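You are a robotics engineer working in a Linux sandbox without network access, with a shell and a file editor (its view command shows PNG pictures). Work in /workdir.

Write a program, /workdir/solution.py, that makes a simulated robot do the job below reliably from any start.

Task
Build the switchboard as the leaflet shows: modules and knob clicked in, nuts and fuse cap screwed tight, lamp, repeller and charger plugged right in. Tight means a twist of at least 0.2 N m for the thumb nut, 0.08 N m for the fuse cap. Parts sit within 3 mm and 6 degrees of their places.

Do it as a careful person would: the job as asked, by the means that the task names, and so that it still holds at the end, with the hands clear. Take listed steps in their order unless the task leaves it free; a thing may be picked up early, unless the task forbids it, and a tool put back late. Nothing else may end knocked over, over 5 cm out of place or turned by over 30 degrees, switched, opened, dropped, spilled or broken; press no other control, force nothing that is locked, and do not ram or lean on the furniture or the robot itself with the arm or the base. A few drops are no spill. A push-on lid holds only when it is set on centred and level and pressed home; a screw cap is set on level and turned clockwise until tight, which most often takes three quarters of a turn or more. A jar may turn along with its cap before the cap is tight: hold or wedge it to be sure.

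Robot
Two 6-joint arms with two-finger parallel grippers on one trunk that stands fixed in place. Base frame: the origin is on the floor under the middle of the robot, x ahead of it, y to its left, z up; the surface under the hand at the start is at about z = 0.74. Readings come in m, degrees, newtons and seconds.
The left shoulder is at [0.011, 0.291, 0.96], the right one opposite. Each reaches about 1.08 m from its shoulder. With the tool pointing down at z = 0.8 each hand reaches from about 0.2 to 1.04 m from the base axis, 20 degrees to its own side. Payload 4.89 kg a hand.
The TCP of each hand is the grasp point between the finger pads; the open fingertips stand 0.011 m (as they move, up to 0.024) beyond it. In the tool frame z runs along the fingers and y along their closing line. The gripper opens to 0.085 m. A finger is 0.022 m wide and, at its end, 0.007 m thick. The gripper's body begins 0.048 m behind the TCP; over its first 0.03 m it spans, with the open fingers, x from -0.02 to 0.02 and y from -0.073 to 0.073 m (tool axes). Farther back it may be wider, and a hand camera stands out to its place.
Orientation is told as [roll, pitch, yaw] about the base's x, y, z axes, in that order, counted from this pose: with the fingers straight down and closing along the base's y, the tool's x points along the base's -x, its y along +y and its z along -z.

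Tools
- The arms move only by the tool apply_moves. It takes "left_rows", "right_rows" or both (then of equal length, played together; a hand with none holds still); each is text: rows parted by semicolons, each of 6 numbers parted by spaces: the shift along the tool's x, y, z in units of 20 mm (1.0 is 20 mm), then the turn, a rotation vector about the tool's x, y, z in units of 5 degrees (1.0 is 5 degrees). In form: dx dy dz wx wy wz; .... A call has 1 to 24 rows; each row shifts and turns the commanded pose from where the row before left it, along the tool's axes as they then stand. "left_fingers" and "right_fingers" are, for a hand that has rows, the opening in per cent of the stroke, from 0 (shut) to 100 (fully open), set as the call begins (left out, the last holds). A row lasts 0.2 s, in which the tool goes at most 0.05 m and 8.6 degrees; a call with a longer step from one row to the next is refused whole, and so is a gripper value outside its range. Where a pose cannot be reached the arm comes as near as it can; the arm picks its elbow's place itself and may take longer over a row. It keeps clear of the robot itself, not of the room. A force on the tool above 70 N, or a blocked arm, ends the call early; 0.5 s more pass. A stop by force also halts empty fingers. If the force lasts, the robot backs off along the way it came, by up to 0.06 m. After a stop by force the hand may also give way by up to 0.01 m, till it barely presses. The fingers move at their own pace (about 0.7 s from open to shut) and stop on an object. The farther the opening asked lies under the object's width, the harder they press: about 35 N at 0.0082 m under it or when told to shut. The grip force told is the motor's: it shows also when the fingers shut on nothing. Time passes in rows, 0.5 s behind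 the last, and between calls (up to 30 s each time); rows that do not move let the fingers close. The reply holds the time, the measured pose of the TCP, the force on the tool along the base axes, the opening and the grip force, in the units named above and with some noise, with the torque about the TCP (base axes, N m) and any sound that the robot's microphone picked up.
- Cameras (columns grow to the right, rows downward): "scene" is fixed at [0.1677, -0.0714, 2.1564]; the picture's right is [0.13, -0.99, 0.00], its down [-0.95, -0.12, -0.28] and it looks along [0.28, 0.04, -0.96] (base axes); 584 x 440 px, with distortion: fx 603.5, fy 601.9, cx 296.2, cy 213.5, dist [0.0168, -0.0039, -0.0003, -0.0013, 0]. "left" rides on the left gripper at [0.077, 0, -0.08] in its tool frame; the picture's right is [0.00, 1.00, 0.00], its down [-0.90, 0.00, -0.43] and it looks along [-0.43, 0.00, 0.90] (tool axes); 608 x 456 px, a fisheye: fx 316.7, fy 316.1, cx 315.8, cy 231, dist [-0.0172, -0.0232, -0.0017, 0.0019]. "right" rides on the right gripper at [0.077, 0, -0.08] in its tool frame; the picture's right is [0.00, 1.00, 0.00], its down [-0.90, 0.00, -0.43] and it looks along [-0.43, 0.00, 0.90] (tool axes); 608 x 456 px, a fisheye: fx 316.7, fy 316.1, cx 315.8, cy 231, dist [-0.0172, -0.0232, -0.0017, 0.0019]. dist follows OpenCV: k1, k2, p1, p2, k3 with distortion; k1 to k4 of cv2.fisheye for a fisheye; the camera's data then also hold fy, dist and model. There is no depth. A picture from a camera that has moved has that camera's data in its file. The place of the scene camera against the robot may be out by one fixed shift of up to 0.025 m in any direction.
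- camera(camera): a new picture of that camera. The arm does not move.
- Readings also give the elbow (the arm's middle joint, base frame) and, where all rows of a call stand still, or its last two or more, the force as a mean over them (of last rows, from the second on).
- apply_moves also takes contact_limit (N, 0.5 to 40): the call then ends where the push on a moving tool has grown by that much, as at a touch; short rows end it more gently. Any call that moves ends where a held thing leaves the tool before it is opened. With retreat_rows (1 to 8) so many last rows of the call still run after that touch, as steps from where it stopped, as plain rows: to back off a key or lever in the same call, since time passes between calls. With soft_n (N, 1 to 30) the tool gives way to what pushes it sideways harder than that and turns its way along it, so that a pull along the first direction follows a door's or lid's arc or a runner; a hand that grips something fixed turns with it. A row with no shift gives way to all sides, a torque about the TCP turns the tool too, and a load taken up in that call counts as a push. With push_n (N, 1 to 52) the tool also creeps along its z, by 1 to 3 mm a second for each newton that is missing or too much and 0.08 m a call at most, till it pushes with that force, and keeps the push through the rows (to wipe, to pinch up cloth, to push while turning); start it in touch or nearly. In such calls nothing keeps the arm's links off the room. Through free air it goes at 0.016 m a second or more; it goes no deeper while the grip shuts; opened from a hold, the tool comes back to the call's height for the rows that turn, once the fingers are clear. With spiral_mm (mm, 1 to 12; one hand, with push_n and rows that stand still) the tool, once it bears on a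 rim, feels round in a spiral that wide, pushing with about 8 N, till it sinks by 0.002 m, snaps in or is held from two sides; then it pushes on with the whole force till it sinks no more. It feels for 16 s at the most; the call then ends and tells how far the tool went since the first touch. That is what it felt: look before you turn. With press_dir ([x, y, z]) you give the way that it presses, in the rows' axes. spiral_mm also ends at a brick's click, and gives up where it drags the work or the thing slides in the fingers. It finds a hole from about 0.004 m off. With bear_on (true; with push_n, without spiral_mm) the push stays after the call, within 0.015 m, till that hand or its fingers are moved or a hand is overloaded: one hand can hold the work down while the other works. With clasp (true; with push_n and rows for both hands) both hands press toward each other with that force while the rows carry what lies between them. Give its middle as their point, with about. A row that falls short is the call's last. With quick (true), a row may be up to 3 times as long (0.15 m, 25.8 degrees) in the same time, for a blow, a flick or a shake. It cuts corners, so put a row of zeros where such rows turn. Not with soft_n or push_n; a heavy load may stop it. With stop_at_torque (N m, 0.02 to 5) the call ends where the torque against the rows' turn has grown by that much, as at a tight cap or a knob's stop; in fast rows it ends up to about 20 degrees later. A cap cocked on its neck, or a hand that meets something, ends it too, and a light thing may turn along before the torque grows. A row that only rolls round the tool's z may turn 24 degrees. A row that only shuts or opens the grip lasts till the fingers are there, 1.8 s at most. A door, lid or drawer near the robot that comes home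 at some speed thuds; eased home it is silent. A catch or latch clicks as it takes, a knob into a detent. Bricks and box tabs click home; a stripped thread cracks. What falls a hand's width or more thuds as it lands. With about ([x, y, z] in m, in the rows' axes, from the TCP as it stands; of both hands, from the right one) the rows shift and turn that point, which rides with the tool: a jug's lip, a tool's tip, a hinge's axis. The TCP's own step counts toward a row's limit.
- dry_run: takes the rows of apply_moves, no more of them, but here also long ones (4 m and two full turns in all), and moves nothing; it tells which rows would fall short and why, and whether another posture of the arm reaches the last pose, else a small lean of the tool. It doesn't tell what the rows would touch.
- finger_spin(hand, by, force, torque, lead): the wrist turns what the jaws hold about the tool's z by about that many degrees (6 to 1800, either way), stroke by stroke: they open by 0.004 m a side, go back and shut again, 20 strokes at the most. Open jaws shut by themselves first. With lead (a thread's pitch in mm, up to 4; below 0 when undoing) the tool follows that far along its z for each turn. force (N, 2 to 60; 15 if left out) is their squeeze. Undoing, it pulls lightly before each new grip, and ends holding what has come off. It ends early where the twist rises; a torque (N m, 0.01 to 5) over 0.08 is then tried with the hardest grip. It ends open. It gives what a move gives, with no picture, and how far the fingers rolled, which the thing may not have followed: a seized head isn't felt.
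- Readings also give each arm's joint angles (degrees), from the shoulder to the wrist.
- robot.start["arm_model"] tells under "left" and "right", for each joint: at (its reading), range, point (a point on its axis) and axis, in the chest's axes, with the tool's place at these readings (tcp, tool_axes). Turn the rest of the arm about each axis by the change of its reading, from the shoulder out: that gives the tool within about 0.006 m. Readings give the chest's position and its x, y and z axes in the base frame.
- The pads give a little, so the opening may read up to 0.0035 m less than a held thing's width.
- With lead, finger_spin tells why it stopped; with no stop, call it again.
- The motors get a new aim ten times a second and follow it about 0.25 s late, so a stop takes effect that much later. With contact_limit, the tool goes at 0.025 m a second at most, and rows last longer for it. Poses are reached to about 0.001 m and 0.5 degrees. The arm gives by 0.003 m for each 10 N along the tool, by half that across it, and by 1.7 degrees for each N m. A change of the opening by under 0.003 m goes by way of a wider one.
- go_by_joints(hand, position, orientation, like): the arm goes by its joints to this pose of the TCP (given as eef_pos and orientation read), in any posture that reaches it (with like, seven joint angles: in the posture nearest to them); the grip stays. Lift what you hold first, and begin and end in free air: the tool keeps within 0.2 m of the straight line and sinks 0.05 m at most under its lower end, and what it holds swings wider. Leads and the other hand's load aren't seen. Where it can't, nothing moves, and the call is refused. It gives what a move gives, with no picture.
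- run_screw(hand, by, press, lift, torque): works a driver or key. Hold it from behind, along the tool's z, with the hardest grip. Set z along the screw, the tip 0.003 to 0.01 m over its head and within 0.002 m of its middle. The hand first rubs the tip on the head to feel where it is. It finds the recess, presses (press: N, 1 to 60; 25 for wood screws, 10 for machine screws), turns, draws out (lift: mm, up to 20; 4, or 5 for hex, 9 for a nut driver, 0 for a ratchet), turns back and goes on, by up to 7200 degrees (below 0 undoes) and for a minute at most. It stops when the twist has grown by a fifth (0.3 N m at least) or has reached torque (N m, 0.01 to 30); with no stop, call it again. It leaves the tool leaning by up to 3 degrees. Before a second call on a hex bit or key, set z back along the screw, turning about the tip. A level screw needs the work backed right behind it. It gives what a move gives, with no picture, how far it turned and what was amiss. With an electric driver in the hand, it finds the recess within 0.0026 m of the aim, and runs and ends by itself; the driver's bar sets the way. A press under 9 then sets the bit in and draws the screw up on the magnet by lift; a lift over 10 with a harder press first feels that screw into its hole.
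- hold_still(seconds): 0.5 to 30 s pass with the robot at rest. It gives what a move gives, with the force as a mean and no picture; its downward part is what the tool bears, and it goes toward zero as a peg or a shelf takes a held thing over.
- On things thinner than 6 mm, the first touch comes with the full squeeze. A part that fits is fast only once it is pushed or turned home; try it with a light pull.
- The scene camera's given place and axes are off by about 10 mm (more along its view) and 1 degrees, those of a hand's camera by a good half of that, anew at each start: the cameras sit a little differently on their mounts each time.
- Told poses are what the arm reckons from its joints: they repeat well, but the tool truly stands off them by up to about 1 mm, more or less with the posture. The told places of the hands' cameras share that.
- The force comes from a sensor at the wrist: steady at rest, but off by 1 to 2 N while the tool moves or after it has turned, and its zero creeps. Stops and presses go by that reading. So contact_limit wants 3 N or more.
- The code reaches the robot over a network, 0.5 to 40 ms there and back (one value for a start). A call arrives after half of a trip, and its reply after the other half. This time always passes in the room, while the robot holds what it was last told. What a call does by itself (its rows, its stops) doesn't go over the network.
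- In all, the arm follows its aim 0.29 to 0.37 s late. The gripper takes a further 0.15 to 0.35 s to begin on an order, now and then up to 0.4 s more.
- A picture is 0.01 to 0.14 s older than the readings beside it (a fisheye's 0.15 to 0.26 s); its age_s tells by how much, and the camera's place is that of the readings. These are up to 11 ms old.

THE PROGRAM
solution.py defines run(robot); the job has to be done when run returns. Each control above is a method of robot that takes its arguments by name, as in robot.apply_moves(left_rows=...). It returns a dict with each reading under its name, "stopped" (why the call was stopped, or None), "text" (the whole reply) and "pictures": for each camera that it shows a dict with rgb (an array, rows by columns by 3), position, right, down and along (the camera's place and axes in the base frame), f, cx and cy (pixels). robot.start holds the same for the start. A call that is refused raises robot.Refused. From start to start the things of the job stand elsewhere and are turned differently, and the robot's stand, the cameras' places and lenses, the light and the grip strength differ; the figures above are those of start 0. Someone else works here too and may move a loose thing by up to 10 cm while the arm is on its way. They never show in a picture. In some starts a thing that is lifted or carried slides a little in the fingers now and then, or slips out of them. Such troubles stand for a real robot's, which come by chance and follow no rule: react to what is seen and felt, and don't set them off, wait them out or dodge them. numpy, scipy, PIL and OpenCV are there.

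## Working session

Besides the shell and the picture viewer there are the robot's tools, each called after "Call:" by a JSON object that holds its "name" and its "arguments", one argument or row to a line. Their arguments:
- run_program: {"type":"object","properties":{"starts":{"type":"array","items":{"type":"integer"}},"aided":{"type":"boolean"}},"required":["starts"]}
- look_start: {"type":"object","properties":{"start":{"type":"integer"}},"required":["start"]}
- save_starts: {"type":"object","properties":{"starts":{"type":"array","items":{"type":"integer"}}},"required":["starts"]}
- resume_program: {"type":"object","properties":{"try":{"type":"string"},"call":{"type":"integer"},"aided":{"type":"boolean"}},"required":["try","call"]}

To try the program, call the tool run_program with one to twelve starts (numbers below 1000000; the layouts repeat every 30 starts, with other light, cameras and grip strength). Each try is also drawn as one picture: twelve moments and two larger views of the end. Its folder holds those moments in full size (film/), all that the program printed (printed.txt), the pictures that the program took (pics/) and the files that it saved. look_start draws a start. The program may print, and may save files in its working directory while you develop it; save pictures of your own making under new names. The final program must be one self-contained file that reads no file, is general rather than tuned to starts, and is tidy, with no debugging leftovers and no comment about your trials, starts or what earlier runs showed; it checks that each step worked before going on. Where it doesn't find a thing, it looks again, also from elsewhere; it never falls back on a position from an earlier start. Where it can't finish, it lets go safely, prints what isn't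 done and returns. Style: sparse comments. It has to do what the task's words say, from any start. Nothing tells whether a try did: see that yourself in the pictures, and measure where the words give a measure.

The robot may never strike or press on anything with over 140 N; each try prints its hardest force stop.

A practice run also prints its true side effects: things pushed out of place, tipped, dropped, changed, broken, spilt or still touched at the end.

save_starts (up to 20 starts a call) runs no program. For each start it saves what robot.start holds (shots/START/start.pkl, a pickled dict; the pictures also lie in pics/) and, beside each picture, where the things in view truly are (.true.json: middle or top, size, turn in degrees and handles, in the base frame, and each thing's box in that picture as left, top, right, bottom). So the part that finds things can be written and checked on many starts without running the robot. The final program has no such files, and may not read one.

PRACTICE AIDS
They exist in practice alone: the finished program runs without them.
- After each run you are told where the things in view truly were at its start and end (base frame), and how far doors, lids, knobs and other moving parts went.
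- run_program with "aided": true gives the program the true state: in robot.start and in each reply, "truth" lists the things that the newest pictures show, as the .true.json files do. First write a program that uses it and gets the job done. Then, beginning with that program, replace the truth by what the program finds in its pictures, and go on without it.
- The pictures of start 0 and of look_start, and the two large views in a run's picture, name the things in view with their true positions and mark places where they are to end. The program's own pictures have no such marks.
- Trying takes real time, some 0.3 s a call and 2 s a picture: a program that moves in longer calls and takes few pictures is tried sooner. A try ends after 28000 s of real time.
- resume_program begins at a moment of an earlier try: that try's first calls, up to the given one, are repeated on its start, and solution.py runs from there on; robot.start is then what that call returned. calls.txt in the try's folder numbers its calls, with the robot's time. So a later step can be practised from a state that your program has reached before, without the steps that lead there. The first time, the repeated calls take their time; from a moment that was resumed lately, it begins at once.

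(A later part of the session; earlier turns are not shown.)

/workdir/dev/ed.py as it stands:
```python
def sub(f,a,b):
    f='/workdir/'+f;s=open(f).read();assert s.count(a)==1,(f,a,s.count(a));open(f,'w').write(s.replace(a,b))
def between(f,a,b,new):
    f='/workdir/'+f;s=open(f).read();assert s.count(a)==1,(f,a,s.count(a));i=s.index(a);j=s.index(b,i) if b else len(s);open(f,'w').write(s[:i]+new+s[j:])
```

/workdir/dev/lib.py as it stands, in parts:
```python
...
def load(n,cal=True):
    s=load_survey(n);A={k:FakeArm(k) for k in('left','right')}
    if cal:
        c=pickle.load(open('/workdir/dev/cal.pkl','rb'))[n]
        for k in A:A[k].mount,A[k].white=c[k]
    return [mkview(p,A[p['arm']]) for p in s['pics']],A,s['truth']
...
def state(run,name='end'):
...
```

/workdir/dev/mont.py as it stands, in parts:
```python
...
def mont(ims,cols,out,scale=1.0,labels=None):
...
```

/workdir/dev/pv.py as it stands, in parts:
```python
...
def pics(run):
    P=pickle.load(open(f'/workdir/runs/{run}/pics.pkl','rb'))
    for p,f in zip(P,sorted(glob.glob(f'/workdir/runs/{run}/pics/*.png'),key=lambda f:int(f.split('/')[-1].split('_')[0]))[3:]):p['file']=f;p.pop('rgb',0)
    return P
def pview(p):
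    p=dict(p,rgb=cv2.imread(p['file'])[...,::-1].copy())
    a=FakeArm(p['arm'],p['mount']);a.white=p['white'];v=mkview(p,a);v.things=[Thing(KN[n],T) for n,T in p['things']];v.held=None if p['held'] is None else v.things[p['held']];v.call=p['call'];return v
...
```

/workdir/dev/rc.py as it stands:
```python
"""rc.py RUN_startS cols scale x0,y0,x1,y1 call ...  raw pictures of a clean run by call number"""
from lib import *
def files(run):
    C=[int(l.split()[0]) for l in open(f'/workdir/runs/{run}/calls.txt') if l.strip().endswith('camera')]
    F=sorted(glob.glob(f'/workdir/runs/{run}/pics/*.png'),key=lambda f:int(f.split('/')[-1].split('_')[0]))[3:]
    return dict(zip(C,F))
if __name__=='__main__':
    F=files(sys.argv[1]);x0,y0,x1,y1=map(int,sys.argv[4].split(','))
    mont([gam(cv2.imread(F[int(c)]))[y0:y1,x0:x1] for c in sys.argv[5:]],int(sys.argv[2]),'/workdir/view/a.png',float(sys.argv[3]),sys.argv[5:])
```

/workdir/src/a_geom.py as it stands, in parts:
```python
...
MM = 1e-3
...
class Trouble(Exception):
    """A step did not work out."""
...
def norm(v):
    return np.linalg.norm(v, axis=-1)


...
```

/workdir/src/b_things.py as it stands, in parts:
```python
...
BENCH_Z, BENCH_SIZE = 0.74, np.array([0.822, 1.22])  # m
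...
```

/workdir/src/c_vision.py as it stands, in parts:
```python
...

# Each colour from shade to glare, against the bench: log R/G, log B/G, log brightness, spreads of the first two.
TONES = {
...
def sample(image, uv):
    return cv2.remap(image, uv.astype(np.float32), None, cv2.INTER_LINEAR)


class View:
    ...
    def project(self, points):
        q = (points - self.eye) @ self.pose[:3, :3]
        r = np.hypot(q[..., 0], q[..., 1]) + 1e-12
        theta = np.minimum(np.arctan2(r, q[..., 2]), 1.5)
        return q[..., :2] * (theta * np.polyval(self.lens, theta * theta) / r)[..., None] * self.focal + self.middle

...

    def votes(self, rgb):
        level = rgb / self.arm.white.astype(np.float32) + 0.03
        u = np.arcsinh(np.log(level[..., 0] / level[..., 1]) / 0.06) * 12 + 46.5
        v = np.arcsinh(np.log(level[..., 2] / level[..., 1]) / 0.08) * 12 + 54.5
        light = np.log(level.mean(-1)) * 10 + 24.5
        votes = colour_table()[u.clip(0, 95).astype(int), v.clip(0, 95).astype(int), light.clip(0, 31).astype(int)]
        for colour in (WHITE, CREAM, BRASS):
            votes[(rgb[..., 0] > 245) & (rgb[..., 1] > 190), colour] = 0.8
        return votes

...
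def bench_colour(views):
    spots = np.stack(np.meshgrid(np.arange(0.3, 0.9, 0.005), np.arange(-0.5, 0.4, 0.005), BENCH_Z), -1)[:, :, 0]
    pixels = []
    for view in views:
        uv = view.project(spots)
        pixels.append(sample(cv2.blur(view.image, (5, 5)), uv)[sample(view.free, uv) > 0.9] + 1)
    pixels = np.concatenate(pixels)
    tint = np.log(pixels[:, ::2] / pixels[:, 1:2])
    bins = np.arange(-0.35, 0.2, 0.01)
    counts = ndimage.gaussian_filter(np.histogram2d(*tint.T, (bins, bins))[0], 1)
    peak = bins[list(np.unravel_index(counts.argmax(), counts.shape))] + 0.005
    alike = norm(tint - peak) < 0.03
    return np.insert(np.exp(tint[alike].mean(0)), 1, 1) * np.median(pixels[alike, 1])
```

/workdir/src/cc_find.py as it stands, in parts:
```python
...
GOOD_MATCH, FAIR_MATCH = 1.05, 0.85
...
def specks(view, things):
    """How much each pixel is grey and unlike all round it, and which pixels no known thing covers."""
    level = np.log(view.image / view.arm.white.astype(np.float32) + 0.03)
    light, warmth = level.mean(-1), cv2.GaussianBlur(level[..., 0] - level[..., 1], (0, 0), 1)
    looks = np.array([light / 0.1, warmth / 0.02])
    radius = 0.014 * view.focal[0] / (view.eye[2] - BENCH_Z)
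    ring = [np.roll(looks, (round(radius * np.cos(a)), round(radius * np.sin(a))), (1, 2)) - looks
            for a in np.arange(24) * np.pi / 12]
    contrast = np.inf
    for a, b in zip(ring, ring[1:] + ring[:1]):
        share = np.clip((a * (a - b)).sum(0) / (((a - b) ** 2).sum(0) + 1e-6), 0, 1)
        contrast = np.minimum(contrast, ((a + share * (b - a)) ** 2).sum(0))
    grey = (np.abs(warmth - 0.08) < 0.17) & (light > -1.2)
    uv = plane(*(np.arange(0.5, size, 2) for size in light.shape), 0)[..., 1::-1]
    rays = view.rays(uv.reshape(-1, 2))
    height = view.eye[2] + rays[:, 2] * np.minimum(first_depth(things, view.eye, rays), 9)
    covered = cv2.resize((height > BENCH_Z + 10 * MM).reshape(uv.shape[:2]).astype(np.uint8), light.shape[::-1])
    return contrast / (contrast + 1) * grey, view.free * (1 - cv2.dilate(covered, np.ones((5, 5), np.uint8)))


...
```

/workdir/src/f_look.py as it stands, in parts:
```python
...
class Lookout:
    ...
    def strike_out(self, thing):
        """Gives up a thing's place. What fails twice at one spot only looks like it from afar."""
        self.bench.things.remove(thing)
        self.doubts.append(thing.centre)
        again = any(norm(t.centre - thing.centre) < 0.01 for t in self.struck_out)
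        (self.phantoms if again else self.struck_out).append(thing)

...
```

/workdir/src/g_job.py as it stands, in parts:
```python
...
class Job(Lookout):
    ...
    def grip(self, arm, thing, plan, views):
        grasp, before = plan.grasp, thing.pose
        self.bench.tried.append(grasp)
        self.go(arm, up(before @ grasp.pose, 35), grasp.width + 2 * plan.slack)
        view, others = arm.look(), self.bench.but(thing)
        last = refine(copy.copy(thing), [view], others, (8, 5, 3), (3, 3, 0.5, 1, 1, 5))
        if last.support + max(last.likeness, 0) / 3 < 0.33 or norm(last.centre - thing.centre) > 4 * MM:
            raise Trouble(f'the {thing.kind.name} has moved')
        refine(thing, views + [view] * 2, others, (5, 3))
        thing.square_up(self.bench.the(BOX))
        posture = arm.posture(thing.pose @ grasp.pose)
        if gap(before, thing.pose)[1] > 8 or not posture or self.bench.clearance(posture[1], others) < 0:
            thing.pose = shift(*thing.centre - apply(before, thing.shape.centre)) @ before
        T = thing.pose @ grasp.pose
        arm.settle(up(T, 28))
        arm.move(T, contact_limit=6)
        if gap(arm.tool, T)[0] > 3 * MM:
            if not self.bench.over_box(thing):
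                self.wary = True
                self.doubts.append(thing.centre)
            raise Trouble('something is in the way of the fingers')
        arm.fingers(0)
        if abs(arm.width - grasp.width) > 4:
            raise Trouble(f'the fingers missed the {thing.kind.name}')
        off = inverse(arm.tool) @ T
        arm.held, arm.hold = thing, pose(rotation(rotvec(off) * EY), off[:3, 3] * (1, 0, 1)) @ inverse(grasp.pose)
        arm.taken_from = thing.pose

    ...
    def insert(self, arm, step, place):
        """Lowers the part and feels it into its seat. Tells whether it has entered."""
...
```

```bash
cd /workdir/dev; cat pv.py | head -40; cat > t35.py <<'E'
from pv import *
runs=[f.split('/')[-2] for f in sorted(glob.glob('/workdir/runs/0*_start*/pics.pkl')) if f.split('/')[-2]>='028']
seen=set();R=[]
for run in runs:
    s=run.split('start')[1]
    if s in seen:continue
    C=pickle.load(open(f'/workdir/runs/{run}/chk.pkl','rb'))
    if 's0' in C:seen.add(s);R.append(run)
def one(run):
    P=pics(run);j=state(run,'s0');out=[]
    for a,ps in (j.left,P[:4]),(j.right,P[7:13]):
        V=[pview(dict(p,mount=a.mount,white=a.white)) for p in ps]
        spots=np.stack(np.meshgrid(np.arange(0.3,0.9,0.005),np.arange(-0.5,0.4,0.005),BENCH_Z),-1)[:,:,0]
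        px=np.concatenate([sample(cv2.blur(v.image,(5,5)),v.project(spots))[sample(v.free,v.project(spots))>.9] for v in V])
        lv=px/a.white+.03;X=np.c_[np.log(lv[:,0]/lv[:,1]),np.log(lv[:,2]/lv[:,1]),np.log(lv.mean(-1))]
        m=(abs(X[:,2]+.45)<.12)&(abs(X[:,0])<.06)&(abs(X[:,1]+.02)<.08)
        d=(X[:,2]<-1.5)&(abs(X[:,0]-.1)<.4)&(abs(X[:,1]+.1)<.5)
        out.append(np.r_[a.white,np.median(X[m],0),m.sum(),np.median(X[d],0),px.min()])
    return run,out
if __name__=='__main__':
    O=[one(r) for r in R];A=np.array([o for _,oo in O for o in oo]);np.save('/tmp/A.npy',A)
    W=A[:,:3];T=np.log(W[:,::2]/W[:,1:2]);print(len(A),'white',np.exp(np.log(W).mean(0)),W.min(0),W.max(0),'tint',T.mean(0),T.std(0),T.min(0),T.max(0))
    ok=np.isfinite(A).all(1);A,T,W=A[ok],T[ok],W[ok]
    for name,c in ('shade',3),('dark',7):
        for k in 0,1:
            p=np.polyfit(T[:,k],A[:,c+k],1);print(name,k,'slope %.3f icpt %.3f'%tuple(p),'sd %.4f -> %.4f'%(A[:,c+k].std(),(A[:,c+k]-np.polyval(p,T[:,k])).std()))
    L=np.log(W.mean(1));p=np.polyfit(L,A[:,9],1);print('dark light vs exposure',p,A[:,9].std(),(A[:,9]-np.polyval(p,L)).std())
E
time python t35.py
```

```text
"""pv.py run cols scale pic[:thing[:size]] ...  shows the program's pictures, with the outlines it believed"""
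from lib import *
def pics(run):
    P=pickle.load(open(f'/workdir/runs/{run}/pics.pkl','rb'))
    for p,f in zip(P,sorted(glob.glob(f'/workdir/runs/{run}/pics/*.png'),key=lambda f:int(f.split('/')[-1].split('_')[0]))[3:]):p['file']=f;p.pop('rgb',0)
    return P
def pview(p):
    p=dict(p,rgb=cv2.imread(p['file'])[...,::-1].copy())
    a=FakeArm(p['arm'],p['mount']);a.white=p['white'];v=mkview(p,a);v.things=[Thing(KN[n],T) for n,T in p['things']];v.held=None if p['held'] is None else v.things[p['held']];v.call=p['call'];return v
def overlay(v,s=1,box=None,dots=True):
    x0,y0,x1,y1=box or (0,0,608,456);A=np.array([[s,0,-s*x0],[0,s,-s*y0]],float)
    im=gam(cv2.warpAffine(v.rgb[...,::-1].copy(),A,(int(s*(x1-x0)),int(s*(y1-y0))),flags=cv2.INTER_CUBIC))
    for t in v.things if dots else []:
        idx,_,_=t.shape.outline(apply(inverse(t.pose),v.eye));P=apply(t.pose,t.shape.edges[idx,:3])
        if not len(P):continue
        ok=first_depth([o for o in v.things if o is not t],v.eye,unit(P-v.eye))>norm(P-v.eye)-1.5e-3
        for p in v.project(P[ok]):cv2.circle(im,tuple(int(q) for q in np.round(16*(A@[*p,1]))),8,(255,0,255) if t is v.held else (0,255,255),-1,cv2.LINE_AA,4)
    return im
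if __name__=='__main__':
    P=pics(sys.argv[1]);ims=[];lab=[]
    for a in sys.argv[3:]:
        i=int(a.strip('zn'));v=pview(P[i]);ims.append(overlay(v,*((2.5,(195,170,438,352)) if 'z' in a else (1,None)),dots='n' not in a));lab.append(f'{i}@{v.call}')
    ims=[cv2.resize(i,(608,456)) for i in ims]
    mont(ims,int(sys.argv[2]),'view/a.png',1,lab)
180 white [130.19 131.82 107.58] [71.62 72.77 57.01] [178.89 177.75 146.56] tint [-0.01 -0.2 ] [0.03 0.02] [-0.08 -0.3 ] [ 0.09 -0.14]
shade 0 slope 0.040 icpt 0.004 sd 0.0099 -> 0.0098
shade 1 slope 0.093 icpt -0.001 sd 0.0188 -> 0.0187
dark 0 slope 0.354 icpt 0.213 sd 0.0183 -> 0.0156
dark 1 slope 0.726 icpt -0.122 sd 0.0376 -> 0.0337
dark light vs exposure [ 0.12 -2.24] 0.04202440420529521 0.04054152400339249
real	0m20.537s
user	0m16.051s
sys	0m2.313s
```

```bash
cd /workdir/dev; cat > t36.py <<'E'
from rc import *
fs=sorted(glob.glob('/workdir/runs/*/pics/000_*.png')+glob.glob('/workdir/shots/*/pics/000_*.png'));seen={}
for f in fs:
    k=(f.split('/')[-3].split('start')[-1],f.split('_')[-1][:-4])
    if k in seen:continue
    im=cv2.blur(cv2.imread(f)[...,::-1].astype(float),(5,5))[::4,::4].reshape(-1,3)+1;im=im[(im[:,1]>np.percentile(im[:,1],60))&(im.max(1)<250)]
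    seen[k]=np.r_[np.median(np.log(im[:,::2]/im[:,1:2]),0),np.median(im[:,1])]
for cam in 'left','right','scene':
    K=[k for k in seen if k[1]==cam];A=np.array([seen[k] for k in K]);m=np.median(A,0);print(cam,len(K),m,A.std(0))
    for i in np.argsort(-norm(A[:,:2]-m[:2]))[:6]:print('   ',K[i][0],A[i])
F=files('050_start401');c=list(F)
mont([cv2.imread(f) for f in ['/workdir/runs/050_start401/pics/000_right.png','/workdir/runs/050_start401/pics/000_left.png',F[c[0]],F[c[8]],F[c[10]],F[145]]],3,'/workdir/view/a.png',.8,['r0','l0','l','r','r','145'])
E
python t36.py
```

```text
left 165 [ -0.    -0.21 142.36] [ 0.03  0.02 12.56]
    364 [  0.08  -0.25 134.64]
    347 [ -0.05  -0.14 144.72]
    51 [ -0.07  -0.16 134.64]
    27 [  0.05  -0.26 142.  ]
    153 [ -0.06  -0.15 175.32]
    1002 [ -0.06  -0.15 154.84]
right 165 [ -0.    -0.21 137.8 ] [ 0.04  0.03 12.83]
    401 [ -0.34  -0.01 145.44]
    95 [  0.09  -0.31 120.98]
    1045 [  0.09  -0.25 144.2 ]
    13 [ -0.09  -0.15 142.88]
    176 [  0.06  -0.28 149.08]
    16 [  0.08  -0.25 136.88]
scene 165 [ -0.    -0.2  139.92] [0.03 0.02 9.79]
    159 [ -0.09  -0.13 128.24]
    152 [  0.08  -0.26 135.92]
    34 [ -0.09  -0.16 140.24]
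    119 [  0.07  -0.25 150.48]
    347 [ -0.05  -0.13 148.84]
    156 [  0.06  -0.27 140.16]
```

View /workdir/view/a.png

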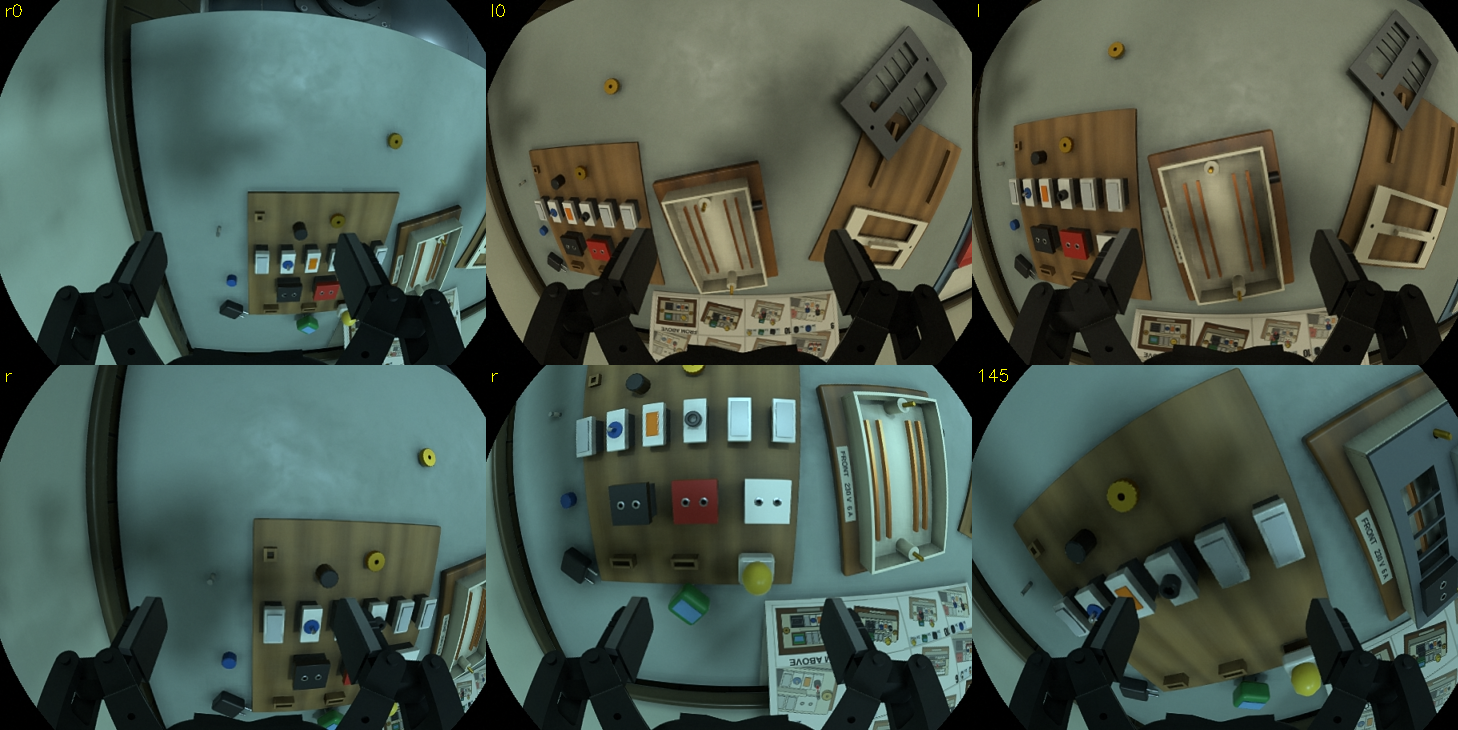

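```bash
cd /workdir
cat > /tmp/e.py <<'E'
import sys;sys.path.insert(0,'/workdir/dev')
from ed import sub
sub('src/c_vision.py','''    def votes(self, rgb):
        level = rgb / self.arm.white.astype(np.float32) + 0.03
''','''    def levels(self, rgb):
        """Colours as shares of the bench's, with the camera's colour cast taken out."""
        usual = BENCH_TINT * self.arm.white.mean()
        gain = (usual + SRGB_FOOT) / (self.arm.white + SRGB_FOOT)
        return np.maximum((rgb + SRGB_FOOT) * np.float32(gain) - SRGB_FOOT, 0) / np.float32(usual) + 0.03

    def votes(self, rgb):
        level = self.levels(rgb)
''')
sub('src/c_vision.py','''# Each colour from shade to glare''','''BENCH_TINT = np.array([1.06, 1.07, 0.87])
SRGB_FOOT = 14  # a colour cast scales pixel values counted from so far below zero
# Each colour from shade to glare''')
sub('src/c_vision.py','bins = np.arange(-0.35, 0.2, 0.01)','bins = np.arange(-0.8, 0.5, 0.01)')
sub('src/cc_find.py','np.log(view.image / view.arm.white.astype(np.float32) + 0.03)','np.log(view.levels(view.image))')
sub('src/g_job.py','''> 4 * MM:
            raise Trouble(f'the {thing.kind.name} has moved')''','''> 4 * MM:
            if self.bar < GOOD_MATCH:
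                self.strike_out(thing)
            raise Trouble(f'the {thing.kind.name} has moved')''')
E
python /tmp/e.py; awk 'length>120' src/*.py; grep -n "white" src/*.py | grep -v "white socket"; head -20 dev/lib.py; cat dev/build.py
```

```text
src/a_geom.py:101:COLOURS = ('bench', 'wood', 'white', 'cream', 'dark', 'grey', 'red', 'green', 'blue', 'sky',
src/c_vision.py:98:        usual = BENCH_TINT * self.arm.white.mean()
src/c_vision.py:99:        gain = (usual + SRGB_FOOT) / (self.arm.white + SRGB_FOOT)
src/d_arm.py:43:        self.white = np.full(3, 120.0)
src/f_look.py:74:                arm.white = bench_colour(views)
import os;os.environ.setdefault('OMP_NUM_THREADS','1');os.environ.setdefault('OPENBLAS_NUM_THREADS','1')
import glob,pickle,sys,time
sys.path.insert(0,'/workdir/dev')
for _f in sorted(glob.glob('/workdir/src/*.py')):exec(compile(open(_f).read(),_f,'exec'))
from mont import mont
from sv import survey as load_survey
cv2.setNumThreads(1)
np.set_printoptions(precision=2,suppress=True,linewidth=170)
class FakeArm:
    def __init__(s,name,mount=None):s.name=name;s.mount=MOUNT.copy() if mount is None else mount.copy();s.white=np.array([120.,125,105])
def mkview(p,arm):
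    u,_,v=np.linalg.svd(np.array([p['right'],p['down'],p['along']]).T)
    arm.tool=p.get('tool',pose(u@v,p['position'])@inverse(MOUNT));arm.width=p.get('width',85.3);w=View(p,arm);w.tag=p.get('tag');return w
def load(n,cal=True):
    s=load_survey(n);A={k:FakeArm(k) for k in('left','right')}
    if cal:
        c=pickle.load(open('/workdir/dev/cal.pkl','rb'))[n]
        for k in A:A[k].mount,A[k].white=c[k]
    return [mkview(p,A[p['arm']]) for p in s['pics']],A,s['truth']
def gam(i,g=0.7):return (255*(i/255.)**g).astype(np.uint8)
"""build.py [exp.py [run_folder checkpoint]]"""
import glob,sys,pickle,base64
src=''.join(open(f).read() for f in sorted(glob.glob('/workdir/src/*.py')))
if len(sys.argv)>1:
    h=open('/workdir/dev/harness.py').read()
    if len(sys.argv)>2:
        c=pickle.load(open(f'/workdir/runs/{sys.argv[2]}/chk.pkl','rb'))[sys.argv[3]];print('resume at call',c['n'])
        h=h.replace('#STATE','STATE=_pk.loads(_b64.b64decode(%r))'%base64.b64encode(pickle.dumps(c)))
    src+='\n\n'+h+open(sys.argv[1]).read()
open('/workdir/solution.py','w').write(src)
```

```bash
cd /workdir/dev; cat > t37.py <<'E'
from t35 import *
def one(run):
    P=pics(run);j=state(run,'s0');out=[]
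    for a,ps in (j.left,P[:4]),(j.right,P[7:13]):
        V=[pview(dict(p,mount=a.mount,white=a.white)) for p in ps]
        w=bench_colour(V)
        spots=np.stack(np.meshgrid(np.arange(0.3,0.9,0.005),np.arange(-0.5,0.4,0.005),BENCH_Z),-1)[:,:,0]
        px=np.concatenate([sample(cv2.blur(v.image,(5,5)),v.project(spots))[sample(v.free,v.project(spots))>.9] for v in V])+1
        t=np.log(px[:,::2]/px[:,1:2]);b=np.arange(-.8,.5,.01);c=ndimage.gaussian_filter(np.histogram2d(*t.T,(b,b))[0],1)
        pk=np.sort(c[c==ndimage.maximum_filter(c,13)])[::-1]
        out.append((abs(np.log(w/a.white)).max(),pk[1]/pk[0]))
    return out
A=np.array([one(r) for r in R]).reshape(-1,2);print(len(A),A.max(0))
E
time python t37.py; rm -f /tmp/050_start401.pkl; time python t34.py | grep -v "col \|bench"
```

```text
180 [0.   0.17]
[100.87 142.43 141.44] [122.6  128.27 106.62] [ 0.31 -0.57]
[('cover', [773.0, 320.0, 762.0]), ('grid', [479.0, 294.0, 755.0]), ('red socket', [789.0, -245.0, 748.0]), ('repeller', [919.0, -262.0, 757.0]), ('lamp', [866.0, -180.0, 765.0]), ('thumb nut', [630.0, -249.0, 748.0]), ('thumb nut', [489.0, -167.0, 740.0]), ('white socket', [789.0, -170.0, 749.0]), ('switch', [703.0, -199.0, 748.0]), ('switch', [703.0, -375.0, 748.0]), ('pilot light', [703.0, -287.0, 748.0]), ('switch', [703.0, -155.0, 748.0]), ('dimmer', [703.0, -331.0, 748.0]), ('fuse module', [703.0, -243.0, 748.0]), ('knob', [781.0, -432.0, 741.0]), ('black socket', [789.0, -320.0, 748.0]), ('charger', [889.0, -421.0, 751.0]), ('fuse cap', [647.0, -313.0, 749.0]), ('fuse', [653.0, -449.0, 740.0])]
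(143, 145) switch s0.72 l0.70
(151, 153) switch s0.70 l0.66
(159, 161) switch s0.67 l0.72
(147, 149) switch s0.75 l0.78
real	0m22.124s
user	0m20.425s
sys	0m1.483s

real	0m27.012s
user	0m26.286s
sys	0m0.699s
```

```bash
cd /workdir; python dev/build.py && python -c "import solution" && cp solution.py bak/solution051.py && cp -r src bak/src051; (cd dev; nohup python tsurvey.py > /tmp/tsurvey.txt 2>&1 &)
```

```text
(no output)
```

Call:
{"name": "run_program", "arguments": {
  "starts": [401,452,457,463,466,471,474,478]
}}

```text
start 401: the program ran to its end; ended at 1617 s after 596 calls; force stops 0; side effects: none; picture: runs/051_start401/film.png
truly, at the start (base frame, m): surface box middle [0.752, 0.0, 0.777], turned 12.0 degrees; module grid middle [0.48, 0.292, 0.752], turned -41.0 degrees; cover plate middle [0.773, 0.319, 0.772], turned -102.0 degrees; cartridge fuse middle [0.654, -0.449, 0.752], turned -26.0 degrees; socket module middle [0.788, -0.17, 0.764], turned -90.0 degrees; switch module middle [0.703, -0.155, 0.766], turned -90.0 degrees; switch module middle [0.703, -0.199, 0.766], turned -90.0 degrees; socket module middle [0.788, -0.245, 0.764], turned -90.0 degrees; fuse module middle [0.703, -0.243, 0.77], turned -90.0 degrees; pilot module middle [0.703, -0.287, 0.765], turned -90.0 degrees; dimmer module middle [0.703, -0.331, 0.771], turned -90.0 degrees; switch module middle [0.703, -0.375, 0.766], turned -90.0 degrees; socket module middle [0.788, -0.32, 0.764], turned -90.0 degrees; thumb nut middle [0.489, -0.166, 0.747], turned -138.0 degrees; thumb nut middle [0.63, -0.249, 0.755], turned -127.0 degrees; fuse cap middle [0.647, -0.313, 0.76], turned -22.0 degrees
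truly, at the end (base frame, m): surface box middle [0.752, 0.001, 0.777], turned 12.0 degrees; module grid middle [0.753, 0.002, 0.792], turned 12.0 degrees; cover plate middle [0.753, 0.001, 0.81], turned -168.0 degrees; socket module middle [0.699, 0.024, 0.794], turned 12.0 degrees; switch module middle [0.758, 0.036, 0.795], turned -168.0 degrees; switch module middle [0.734, 0.032, 0.795], turned -168.0 degrees; socket module middle [0.793, 0.044, 0.794], turned 12.0 degrees; fuse module middle [0.701, -0.043, 0.8], turned -166.0 degrees; pilot module middle [0.724, -0.038, 0.794], turned 12.0 degrees; dimmer module middle [0.748, -0.033, 0.8], turned 13.0 degrees; switch module middle [0.771, -0.028, 0.795], turned 12.0 degrees; socket module middle [0.806, -0.021, 0.794], turned 12.0 degrees; thumb nut middle [0.84, 0.02, 0.812], turned 161.0 degrees; thumb nut middle [0.664, -0.018, 0.812], turned -90.0 degrees; fuse cap middle [0.701, -0.043, 0.827], turned -20.0 degrees; dimmer knob middle [0.748, -0.033, 0.821], turned 177.0 degrees
All parts are fitted.

start 452: the program ran to its end; ended at 1551 s after 589 calls; force stops 0; side effects: none; picture: runs/051_start452/film.png
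truly, at the start (base frame, m): surface box middle [0.644, 0.039, 0.777], turned -95.0 degrees; module grid middle [0.497, 0.332, 0.755], turned -178.0 degrees; cover plate middle [0.721, 0.348, 0.772], turned -89.0 degrees; cartridge fuse middle [0.474, -0.409, 0.752], turned -96.0 degrees; socket module middle [0.688, -0.17, 0.764], turned -90.0 degrees; switch module middle [0.603, -0.155, 0.766], turned -90.0 degrees; switch module middle [0.516, -0.207, 0.766], turned 138.0 degrees; socket module middle [0.697, -0.247, 0.764], turned -109.0 degrees; fuse module middle [0.603, -0.243, 0.77], turned -90.0 degrees; pilot module middle [0.603, -0.287, 0.765], turned -90.0 degrees; dimmer module middle [0.543, -0.334, 0.771], turned -180.0 degrees; switch module middle [0.653, -0.428, 0.758], turned -26.0 degrees; socket module middle [0.688, -0.32, 0.764], turned -90.0 degrees; thumb nut middle [0.449, -0.127, 0.747], turned -26.0 degrees; thumb nut middle [0.435, -0.182, 0.747], turned 112.0 degrees; fuse cap middle [0.354, -0.192, 0.752], turned -115.0 degrees
truly, at the end (base frame, m): surface box middle [0.642, 0.038, 0.777], turned -95.0 degrees; module grid middle [0.642, 0.037, 0.792], turned -95.0 degrees; cover plate middle [0.642, 0.037, 0.81], turned 85.0 degrees; socket module middle [0.679, 0.082, 0.794], turned -95.0 degrees; switch module middle [0.674, 0.023, 0.795], turned -95.0 degrees; switch module middle [0.676, 0.046, 0.795], turned -94.0 degrees; socket module middle [0.671, -0.013, 0.794], turned -95.0 degrees; fuse module middle [0.614, 0.1, 0.8], turned -94.0 degrees; pilot module middle [0.612, 0.076, 0.794], turned -96.0 degrees; dimmer module middle [0.61, 0.052, 0.8], turned -94.0 degrees; switch module middle [0.608, 0.028, 0.796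], turned -95.0 degrees; socket module middle [0.605, -0.008, 0.794], turned -95.0 degrees; thumb nut middle [0.65, 0.128, 0.812], turned -81.0 degrees; thumb nut middle [0.634, -0.052, 0.812], turned 55.0 degrees; fuse cap middle [0.614, 0.1, 0.827], turned -114.0 degrees; dimmer knob middle [0.61, 0.052, 0.821], turned 98.0 degrees
All parts are fitted.

start 457: the program ran to its end; ended at 1866 s after 747 calls; force stops 0; side effects: none; picture: runs/051_start457/film.png
truly, at the start (base frame, m): surface box middle [0.565, 0.035, 0.777], turned -90.0 degrees; module grid middle [0.593, 0.382, 0.757], turned 111.0 degrees; cover plate middle [0.826, 0.362, 0.772], turned -90.0 degrees; cartridge fuse middle [0.59, -0.366, 0.76], turned 56.0 degrees; socket module middle [0.788, -0.17, 0.764], turned -90.0 degrees; switch module middle [0.681, -0.132, 0.766], turned -112.0 degrees; switch module middle [0.703, -0.199, 0.766], turned -90.0 degrees; socket module middle [0.788, -0.245, 0.764], turned -90.0 degrees; fuse module middle [0.682, -0.248, 0.77], turned 95.0 degrees; pilot module middle [0.703, -0.287, 0.765], turned -90.0 degrees; dimmer module middle [0.703, -0.331, 0.771], turned -90.0 degrees; switch module middle [0.702, -0.426, 0.758], turned -152.0 degrees; socket module middle [0.788, -0.32, 0.764], turned -90.0 degrees; thumb nut middle [0.499, -0.137, 0.747], turned -172.0 degrees; thumb nut middle [0.469, -0.186, 0.747], turned -19.0 degrees; fuse cap middle [0.427, -0.293, 0.752], turned -53.0 degrees
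truly, at the end (base frame, m): surface box middle [0.563, 0.025, 0.777], turned -91.0 degrees; module grid middle [0.563, 0.026, 0.792], turned -91.0 degrees; cover plate middle [0.563, 0.025, 0.81], turned 89.0 degrees; cartridge fuse middle [0.53, 0.086, 0.823], turned 84.0 degrees; socket module middle [0.597, 0.073, 0.794], turned -91.0 degrees; switch module middle [0.596, 0.013, 0.795], turned -91.0 degrees; switch module middle [0.596, 0.037, 0.795], turned -91.0 degrees; socket module middle [0.595, -0.023, 0.794], turned -91.0 degrees; fuse module middle [0.53, 0.086, 0.8], turned -90.0 degrees; pilot module middle [0.531, 0.062, 0.794], turned -91.0 degrees; dimmer module middle [0.53, 0.038, 0.8], turned 88.0 degrees; switch module middle [0.53, 0.014, 0.796], turned -90.0 degrees; socket module middle [0.529, -0.022, 0.794], turned -91.0 degrees; thumb nut middle [0.562, -0.065, 0.812], turned 171.0 degrees; thumb nut middle [0.564, 0.115, 0.812], turned -73.0 degrees; fuse cap middle [0.53, 0.086, 0.827], turned -54.0 degrees
All parts are fitted.

start 463: the program ran to its end; ended at 1566 s after 596 calls; force stops 0; side effects: none; picture: runs/051_start463/film.png
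truly, at the start (base frame, m): surface box middle [0.46, 0.077, 0.777], turned -1.0 degrees; module grid middle [0.48, 0.344, 0.756], turned -162.0 degrees; cover plate middle [0.719, 0.349, 0.772], turned -93.0 degrees; cartridge fuse middle [0.477, -0.443, 0.752], turned -154.0 degrees; socket module middle [0.688, -0.17, 0.764], turned -90.0 degrees; switch module middle [0.549, -0.12, 0.765], turned 167.0 degrees; switch module middle [0.603, -0.199, 0.766], turned -90.0 degrees; socket module middle [0.688, -0.245, 0.764], turned -90.0 degrees; fuse module middle [0.603, -0.243, 0.77], turned -90.0 degrees; pilot module middle [0.603, -0.287, 0.765], turned -90.0 degrees; dimmer module middle [0.61, -0.351, 0.771], turned -84.0 degrees; switch module middle [0.607, -0.43, 0.758], turned -93.0 degrees; socket module middle [0.688, -0.32, 0.764], turned -90.0 degrees; thumb nut middle [0.412, -0.237, 0.747], turned 132.0 degrees; thumb nut middle [0.523, -0.225, 0.755], turned -90.0 degrees; fuse cap middle [0.387, -0.181, 0.752], turned -19.0 degrees
truly, at the end (base frame, m): surface box middle [0.457, 0.077, 0.777], turned -2.0 degrees; module grid middle [0.457, 0.076, 0.792], turned -2.0 degrees; cover plate middle [0.458, 0.076, 0.81], turned 178.0 degrees; cartridge fuse middle [0.396, 0.044, 0.823], turned -121.0 degrees; socket module middle [0.41, 0.11, 0.794], turned -2.0 degrees; switch module middle [0.468, 0.043, 0.795], turned 179.0 degrees; switch module middle [0.446, 0.109, 0.795], turned 178.0 degrees; socket module middle [0.506, 0.107, 0.794], turned -2.0 degrees; fuse module middle [0.396, 0.045, 0.8], turned 179.0 degrees; pilot module middle [0.42, 0.044, 0.794], turned 178.0 degrees; dimmer module middle [0.444, 0.043, 0.8], turned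 -1.0 degrees; switch module middle [0.47, 0.109, 0.795], turned -2.0 degrees; socket module middle [0.504, 0.041, 0.794], turned -2.0 degrees; thumb nut middle [0.367, 0.079, 0.812], turned 106.0 degrees; thumb nut middle [0.547, 0.074, 0.812], turned -117.0 degrees; fuse cap middle [0.396, 0.045, 0.827], turned 13.0 degrees
All parts are fitted.

start 466: the program ran to its end; ended at 1669 s after 639 calls; force stops 0; side effects: none; picture: runs/051_start466/film.png
truly, at the start (base frame, m): surface box middle [0.665, -0.047, 0.777], turned -84.0 degrees; module grid middle [0.44, 0.31, 0.752], turned 100.0 degrees; cover plate middle [0.785, 0.266, 0.758], turned -177.0 degrees; cartridge fuse middle [0.481, -0.564, 0.752], turned 177.0 degrees; socket module middle [0.688, -0.27, 0.764], turned -90.0 degrees; switch module middle [0.601, -0.235, 0.766], turned 111.0 degrees; switch module middle [0.575, -0.302, 0.766], turned -86.0 degrees; socket module middle [0.688, -0.345, 0.764], turned -90.0 degrees; fuse module middle [0.603, -0.343, 0.77], turned -90.0 degrees; pilot module middle [0.603, -0.387, 0.765], turned -90.0 degrees; dimmer module middle [0.603, -0.431, 0.771], turned -90.0 degrees; switch module middle [0.533, -0.557, 0.758], turned 132.0 degrees; socket module middle [0.688, -0.42, 0.764], turned -90.0 degrees; thumb nut middle [0.41, -0.26, 0.747], turned -114.0 degrees; thumb nut middle [0.49, -0.347, 0.755], turned -97.0 degrees; fuse cap middle [0.456, -0.406, 0.751], turned -91.0 degrees
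truly, at the end (base frame, m): surface box middle [0.664, -0.047, 0.777], turned -84.0 degrees; module grid middle [0.663, -0.047, 0.792], turned -84.0 degrees; cover plate middle [0.663, -0.047, 0.81], turned 96.0 degrees; cartridge fuse middle [0.624, 0.009, 0.823], turned -144.0 degrees; socket module middle [0.691, 0.004, 0.794], turned -84.0 degrees; switch module middle [0.632, -0.063, 0.795], turned -84.0 degrees; switch module middle [0.695, -0.032, 0.795], turned 96.0 degrees; socket module middle [0.701, -0.092, 0.794], turned -84.0 degrees; fuse module middle [0.624, 0.009, 0.8], turned 96.0 degrees; pilot module middle [0.627, -0.015, 0.795], turned 96.0 degrees; dimmer module middle [0.629, -0.039, 0.8], turned 95.0 degrees; switch module middle [0.697, -0.056, 0.795], turned -84.0 degrees; socket module middle [0.635, -0.099, 0.794], turned -84.0 degrees; thumb nut middle [0.654, 0.043, 0.812], turned -139.0 degrees; thumb nut middle [0.673, -0.136, 0.812], turned -79.0 degrees; fuse cap middle [0.625, 0.009, 0.827], turned -101.0 degrees
All parts are fitted.

start 471: the program ran to its end; ended at 1537 s after 594 calls; force stops 0; side effects: none; picture: runs/051_start471/film.png
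truly, at the start (base frame, m): surface box middle [0.579, -0.014, 0.777], turned -24.0 degrees; module grid middle [0.482, 0.345, 0.756], turned -152.0 degrees; cover plate middle [0.687, 0.319, 0.772], turned -93.0 degrees; cartridge fuse middle [0.41, -0.474, 0.752], turned 75.0 degrees; socket module middle [0.688, -0.199, 0.764], turned -134.0 degrees; switch module middle [0.608, -0.193, 0.766], turned 4.0 degrees; switch module middle [0.603, -0.249, 0.766], turned -90.0 degrees; socket module middle [0.688, -0.295, 0.764], turned -90.0 degrees; fuse module middle [0.603, -0.293, 0.77], turned -90.0 degrees; pilot module middle [0.603, -0.337, 0.765], turned -90.0 degrees; dimmer module middle [0.626, -0.38, 0.771], turned -89.0 degrees; switch module middle [0.596, -0.49, 0.758], turned -64.0 degrees; socket module middle [0.688, -0.37, 0.764], turned -90.0 degrees; thumb nut middle [0.426, -0.179, 0.747], turned 30.0 degrees; thumb nut middle [0.505, -0.293, 0.755], turned 76.0 degrees; fuse cap middle [0.523, -0.365, 0.76], turned -90.0 degrees
truly, at the end (base frame, m): surface box middle [0.579, -0.016, 0.777], turned -24.0 degrees; module grid middle [0.579, -0.015, 0.792], turned -25.0 degrees; cover plate middle [0.58, -0.015, 0.81], turned 155.0 degrees; cartridge fuse middle [0.511, -0.021, 0.823], turned 103.0 degrees; socket module middle [0.549, 0.035, 0.794], turned -24.0 degrees; switch module middle [0.604, 0.01, 0.796], turned -24.0 degrees; switch module middle [0.576, -0.05, 0.796], turned 155.0 degrees; socket module middle [0.636, -0.005, 0.794], turned -25.0 degrees; fuse module middle [0.511, -0.02, 0.8], turned -24.0 degrees; pilot module middle [0.532, -0.03, 0.795], turned -25.0 degrees; dimmer module middle [0.554, -0.04, 0.8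], turned -24.0 degrees; switch module middle [0.582, 0.02, 0.795], turned 155.0 degrees; socket module middle [0.609, -0.065, 0.794], turned -25.0 degrees; thumb nut middle [0.661, -0.053, 0.812], turned -39.0 degrees; thumb nut middle [0.497, 0.022, 0.812], turned 82.0 degrees; fuse cap middle [0.511, -0.02, 0.827], turned -59.0 degrees
All parts are fitted.

start 474: the program ran to its end; ended at 1735 s after 645 calls; force stops 0; side effects: none; picture: runs/051_start474/film.png
truly, at the start (base frame, m): surface box middle [0.643, 0.049, 0.777], turned -94.0 degrees; module grid middle [0.439, 0.259, 0.75], turned 99.0 degrees; cover plate middle [0.689, 0.388, 0.772], turned -83.0 degrees; cartridge fuse middle [0.42, -0.312, 0.752], turned -135.0 degrees; socket module middle [0.673, -0.117, 0.762], turned 176.0 degrees; switch module middle [0.603, -0.155, 0.766], turned -90.0 degrees; switch module middle [0.603, -0.199, 0.766], turned -90.0 degrees; socket module middle [0.688, -0.245, 0.764], turned -90.0 degrees; fuse module middle [0.603, -0.243, 0.77], turned -90.0 degrees; pilot module middle [0.603, -0.287, 0.765], turned -90.0 degrees; dimmer module middle [0.603, -0.331, 0.771], turned -90.0 degrees; switch module middle [0.577, -0.443, 0.758], turned -62.0 degrees; socket module middle [0.688, -0.32, 0.764], turned -90.0 degrees; thumb nut middle [0.549, -0.121, 0.749], turned -80.0 degrees; thumb nut middle [0.436, -0.137, 0.747], turned -39.0 degrees; fuse cap middle [0.526, -0.296, 0.76], turned -166.0 degrees
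truly, at the end (base frame, m): surface box middle [0.643, 0.049, 0.777], turned -94.0 degrees; module grid middle [0.642, 0.049, 0.792], turned -94.0 degrees; cover plate middle [0.643, 0.049, 0.81], turned 86.0 degrees; socket module middle [0.678, 0.095, 0.794], turned 86.0 degrees; switch module middle [0.674, 0.035, 0.795], turned -94.0 degrees; switch module middle [0.676, 0.059, 0.795], turned -94.0 degrees; socket module middle [0.672, -0.001, 0.794], turned -94.0 degrees; fuse module middle [0.614, 0.112, 0.8], turned -94.0 degrees; pilot module middle [0.612, 0.088, 0.794], turned -94.0 degrees; dimmer module middle [0.61, 0.064, 0.8], turned 86.0 degrees; switch module middle [0.609, 0.04, 0.795], turned -94.0 degrees; socket module middle [0.606, 0.004, 0.794], turned -94.0 degrees; thumb nut middle [0.636, -0.04, 0.812], turned -167.0 degrees; thumb nut middle [0.649, 0.139, 0.812], turned -93.0 degrees; fuse cap middle [0.614, 0.112, 0.828], turned -106.0 degrees; dimmer knob middle [0.61, 0.064, 0.821], turned -169.0 degrees
All parts are fitted.

start 478: the program ran to its end; ended at 1732 s after 658 calls; force stops 0; side effects: none; picture: runs/051_start478/film.png
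truly, at the start (base frame, m): surface box middle [0.547, 0.043, 0.777], turned 14.0 degrees; module grid middle [0.493, 0.347, 0.758], turned 122.0 degrees; cover plate middle [0.719, 0.338, 0.772], turned -93.0 degrees; cartridge fuse middle [0.521, -0.356, 0.76], turned -170.0 degrees; socket module middle [0.707, -0.134, 0.764], turned -103.0 degrees; switch module middle [0.593, -0.135, 0.766], turned -180.0 degrees; switch module middle [0.603, -0.199, 0.766], turned -90.0 degrees; socket module middle [0.688, -0.245, 0.764], turned -90.0 degrees; fuse module middle [0.603, -0.243, 0.77], turned -90.0 degrees; pilot module middle [0.603, -0.287, 0.765], turned -90.0 degrees; dimmer module middle [0.625, -0.331, 0.771], turned 65.0 degrees; switch module middle [0.561, -0.432, 0.762], turned 0.0 degrees; socket module middle [0.688, -0.32, 0.764], turned -90.0 degrees; thumb nut middle [0.532, -0.133, 0.755], turned 54.0 degrees; thumb nut middle [0.476, -0.216, 0.751], turned -124.0 degrees; fuse cap middle [0.523, -0.315, 0.76], turned -90.0 degrees
truly, at the end (base frame, m): surface box middle [0.546, 0.043, 0.777], turned 14.0 degrees; module grid middle [0.546, 0.043, 0.792], turned 14.0 degrees; cover plate middle [0.547, 0.043, 0.81], turned -166.0 degrees; cartridge fuse middle [0.496, -0.003, 0.823], turned -107.0 degrees; socket module middle [0.492, 0.063, 0.794], turned -166.0 degrees; switch module middle [0.55, 0.078, 0.795], turned -166.0 degrees; switch module middle [0.527, 0.072, 0.795], turned -166.0 degrees; socket module middle [0.585, 0.086, 0.794], turned 14.0 degrees; fuse module middle [0.496, -0.003, 0.8], turned -165.0 degrees; pilot module middle [0.519, 0.002, 0.794], turned 14.0 degrees; dimmer module middle [0.542, 0.008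, 0.8], turned 14.0 degrees; switch module middle [0.566, 0.013, 0.795], turned 13.0 degrees; socket module middle [0.601, 0.022, 0.794], turned 14.0 degrees; thumb nut middle [0.459, 0.022, 0.812], turned 90.0 degrees; thumb nut middle [0.634, 0.065, 0.812], turned -161.0 degrees; fuse cap middle [0.496, -0.003, 0.827], turned -29.0 degrees
All parts are fitted.
```

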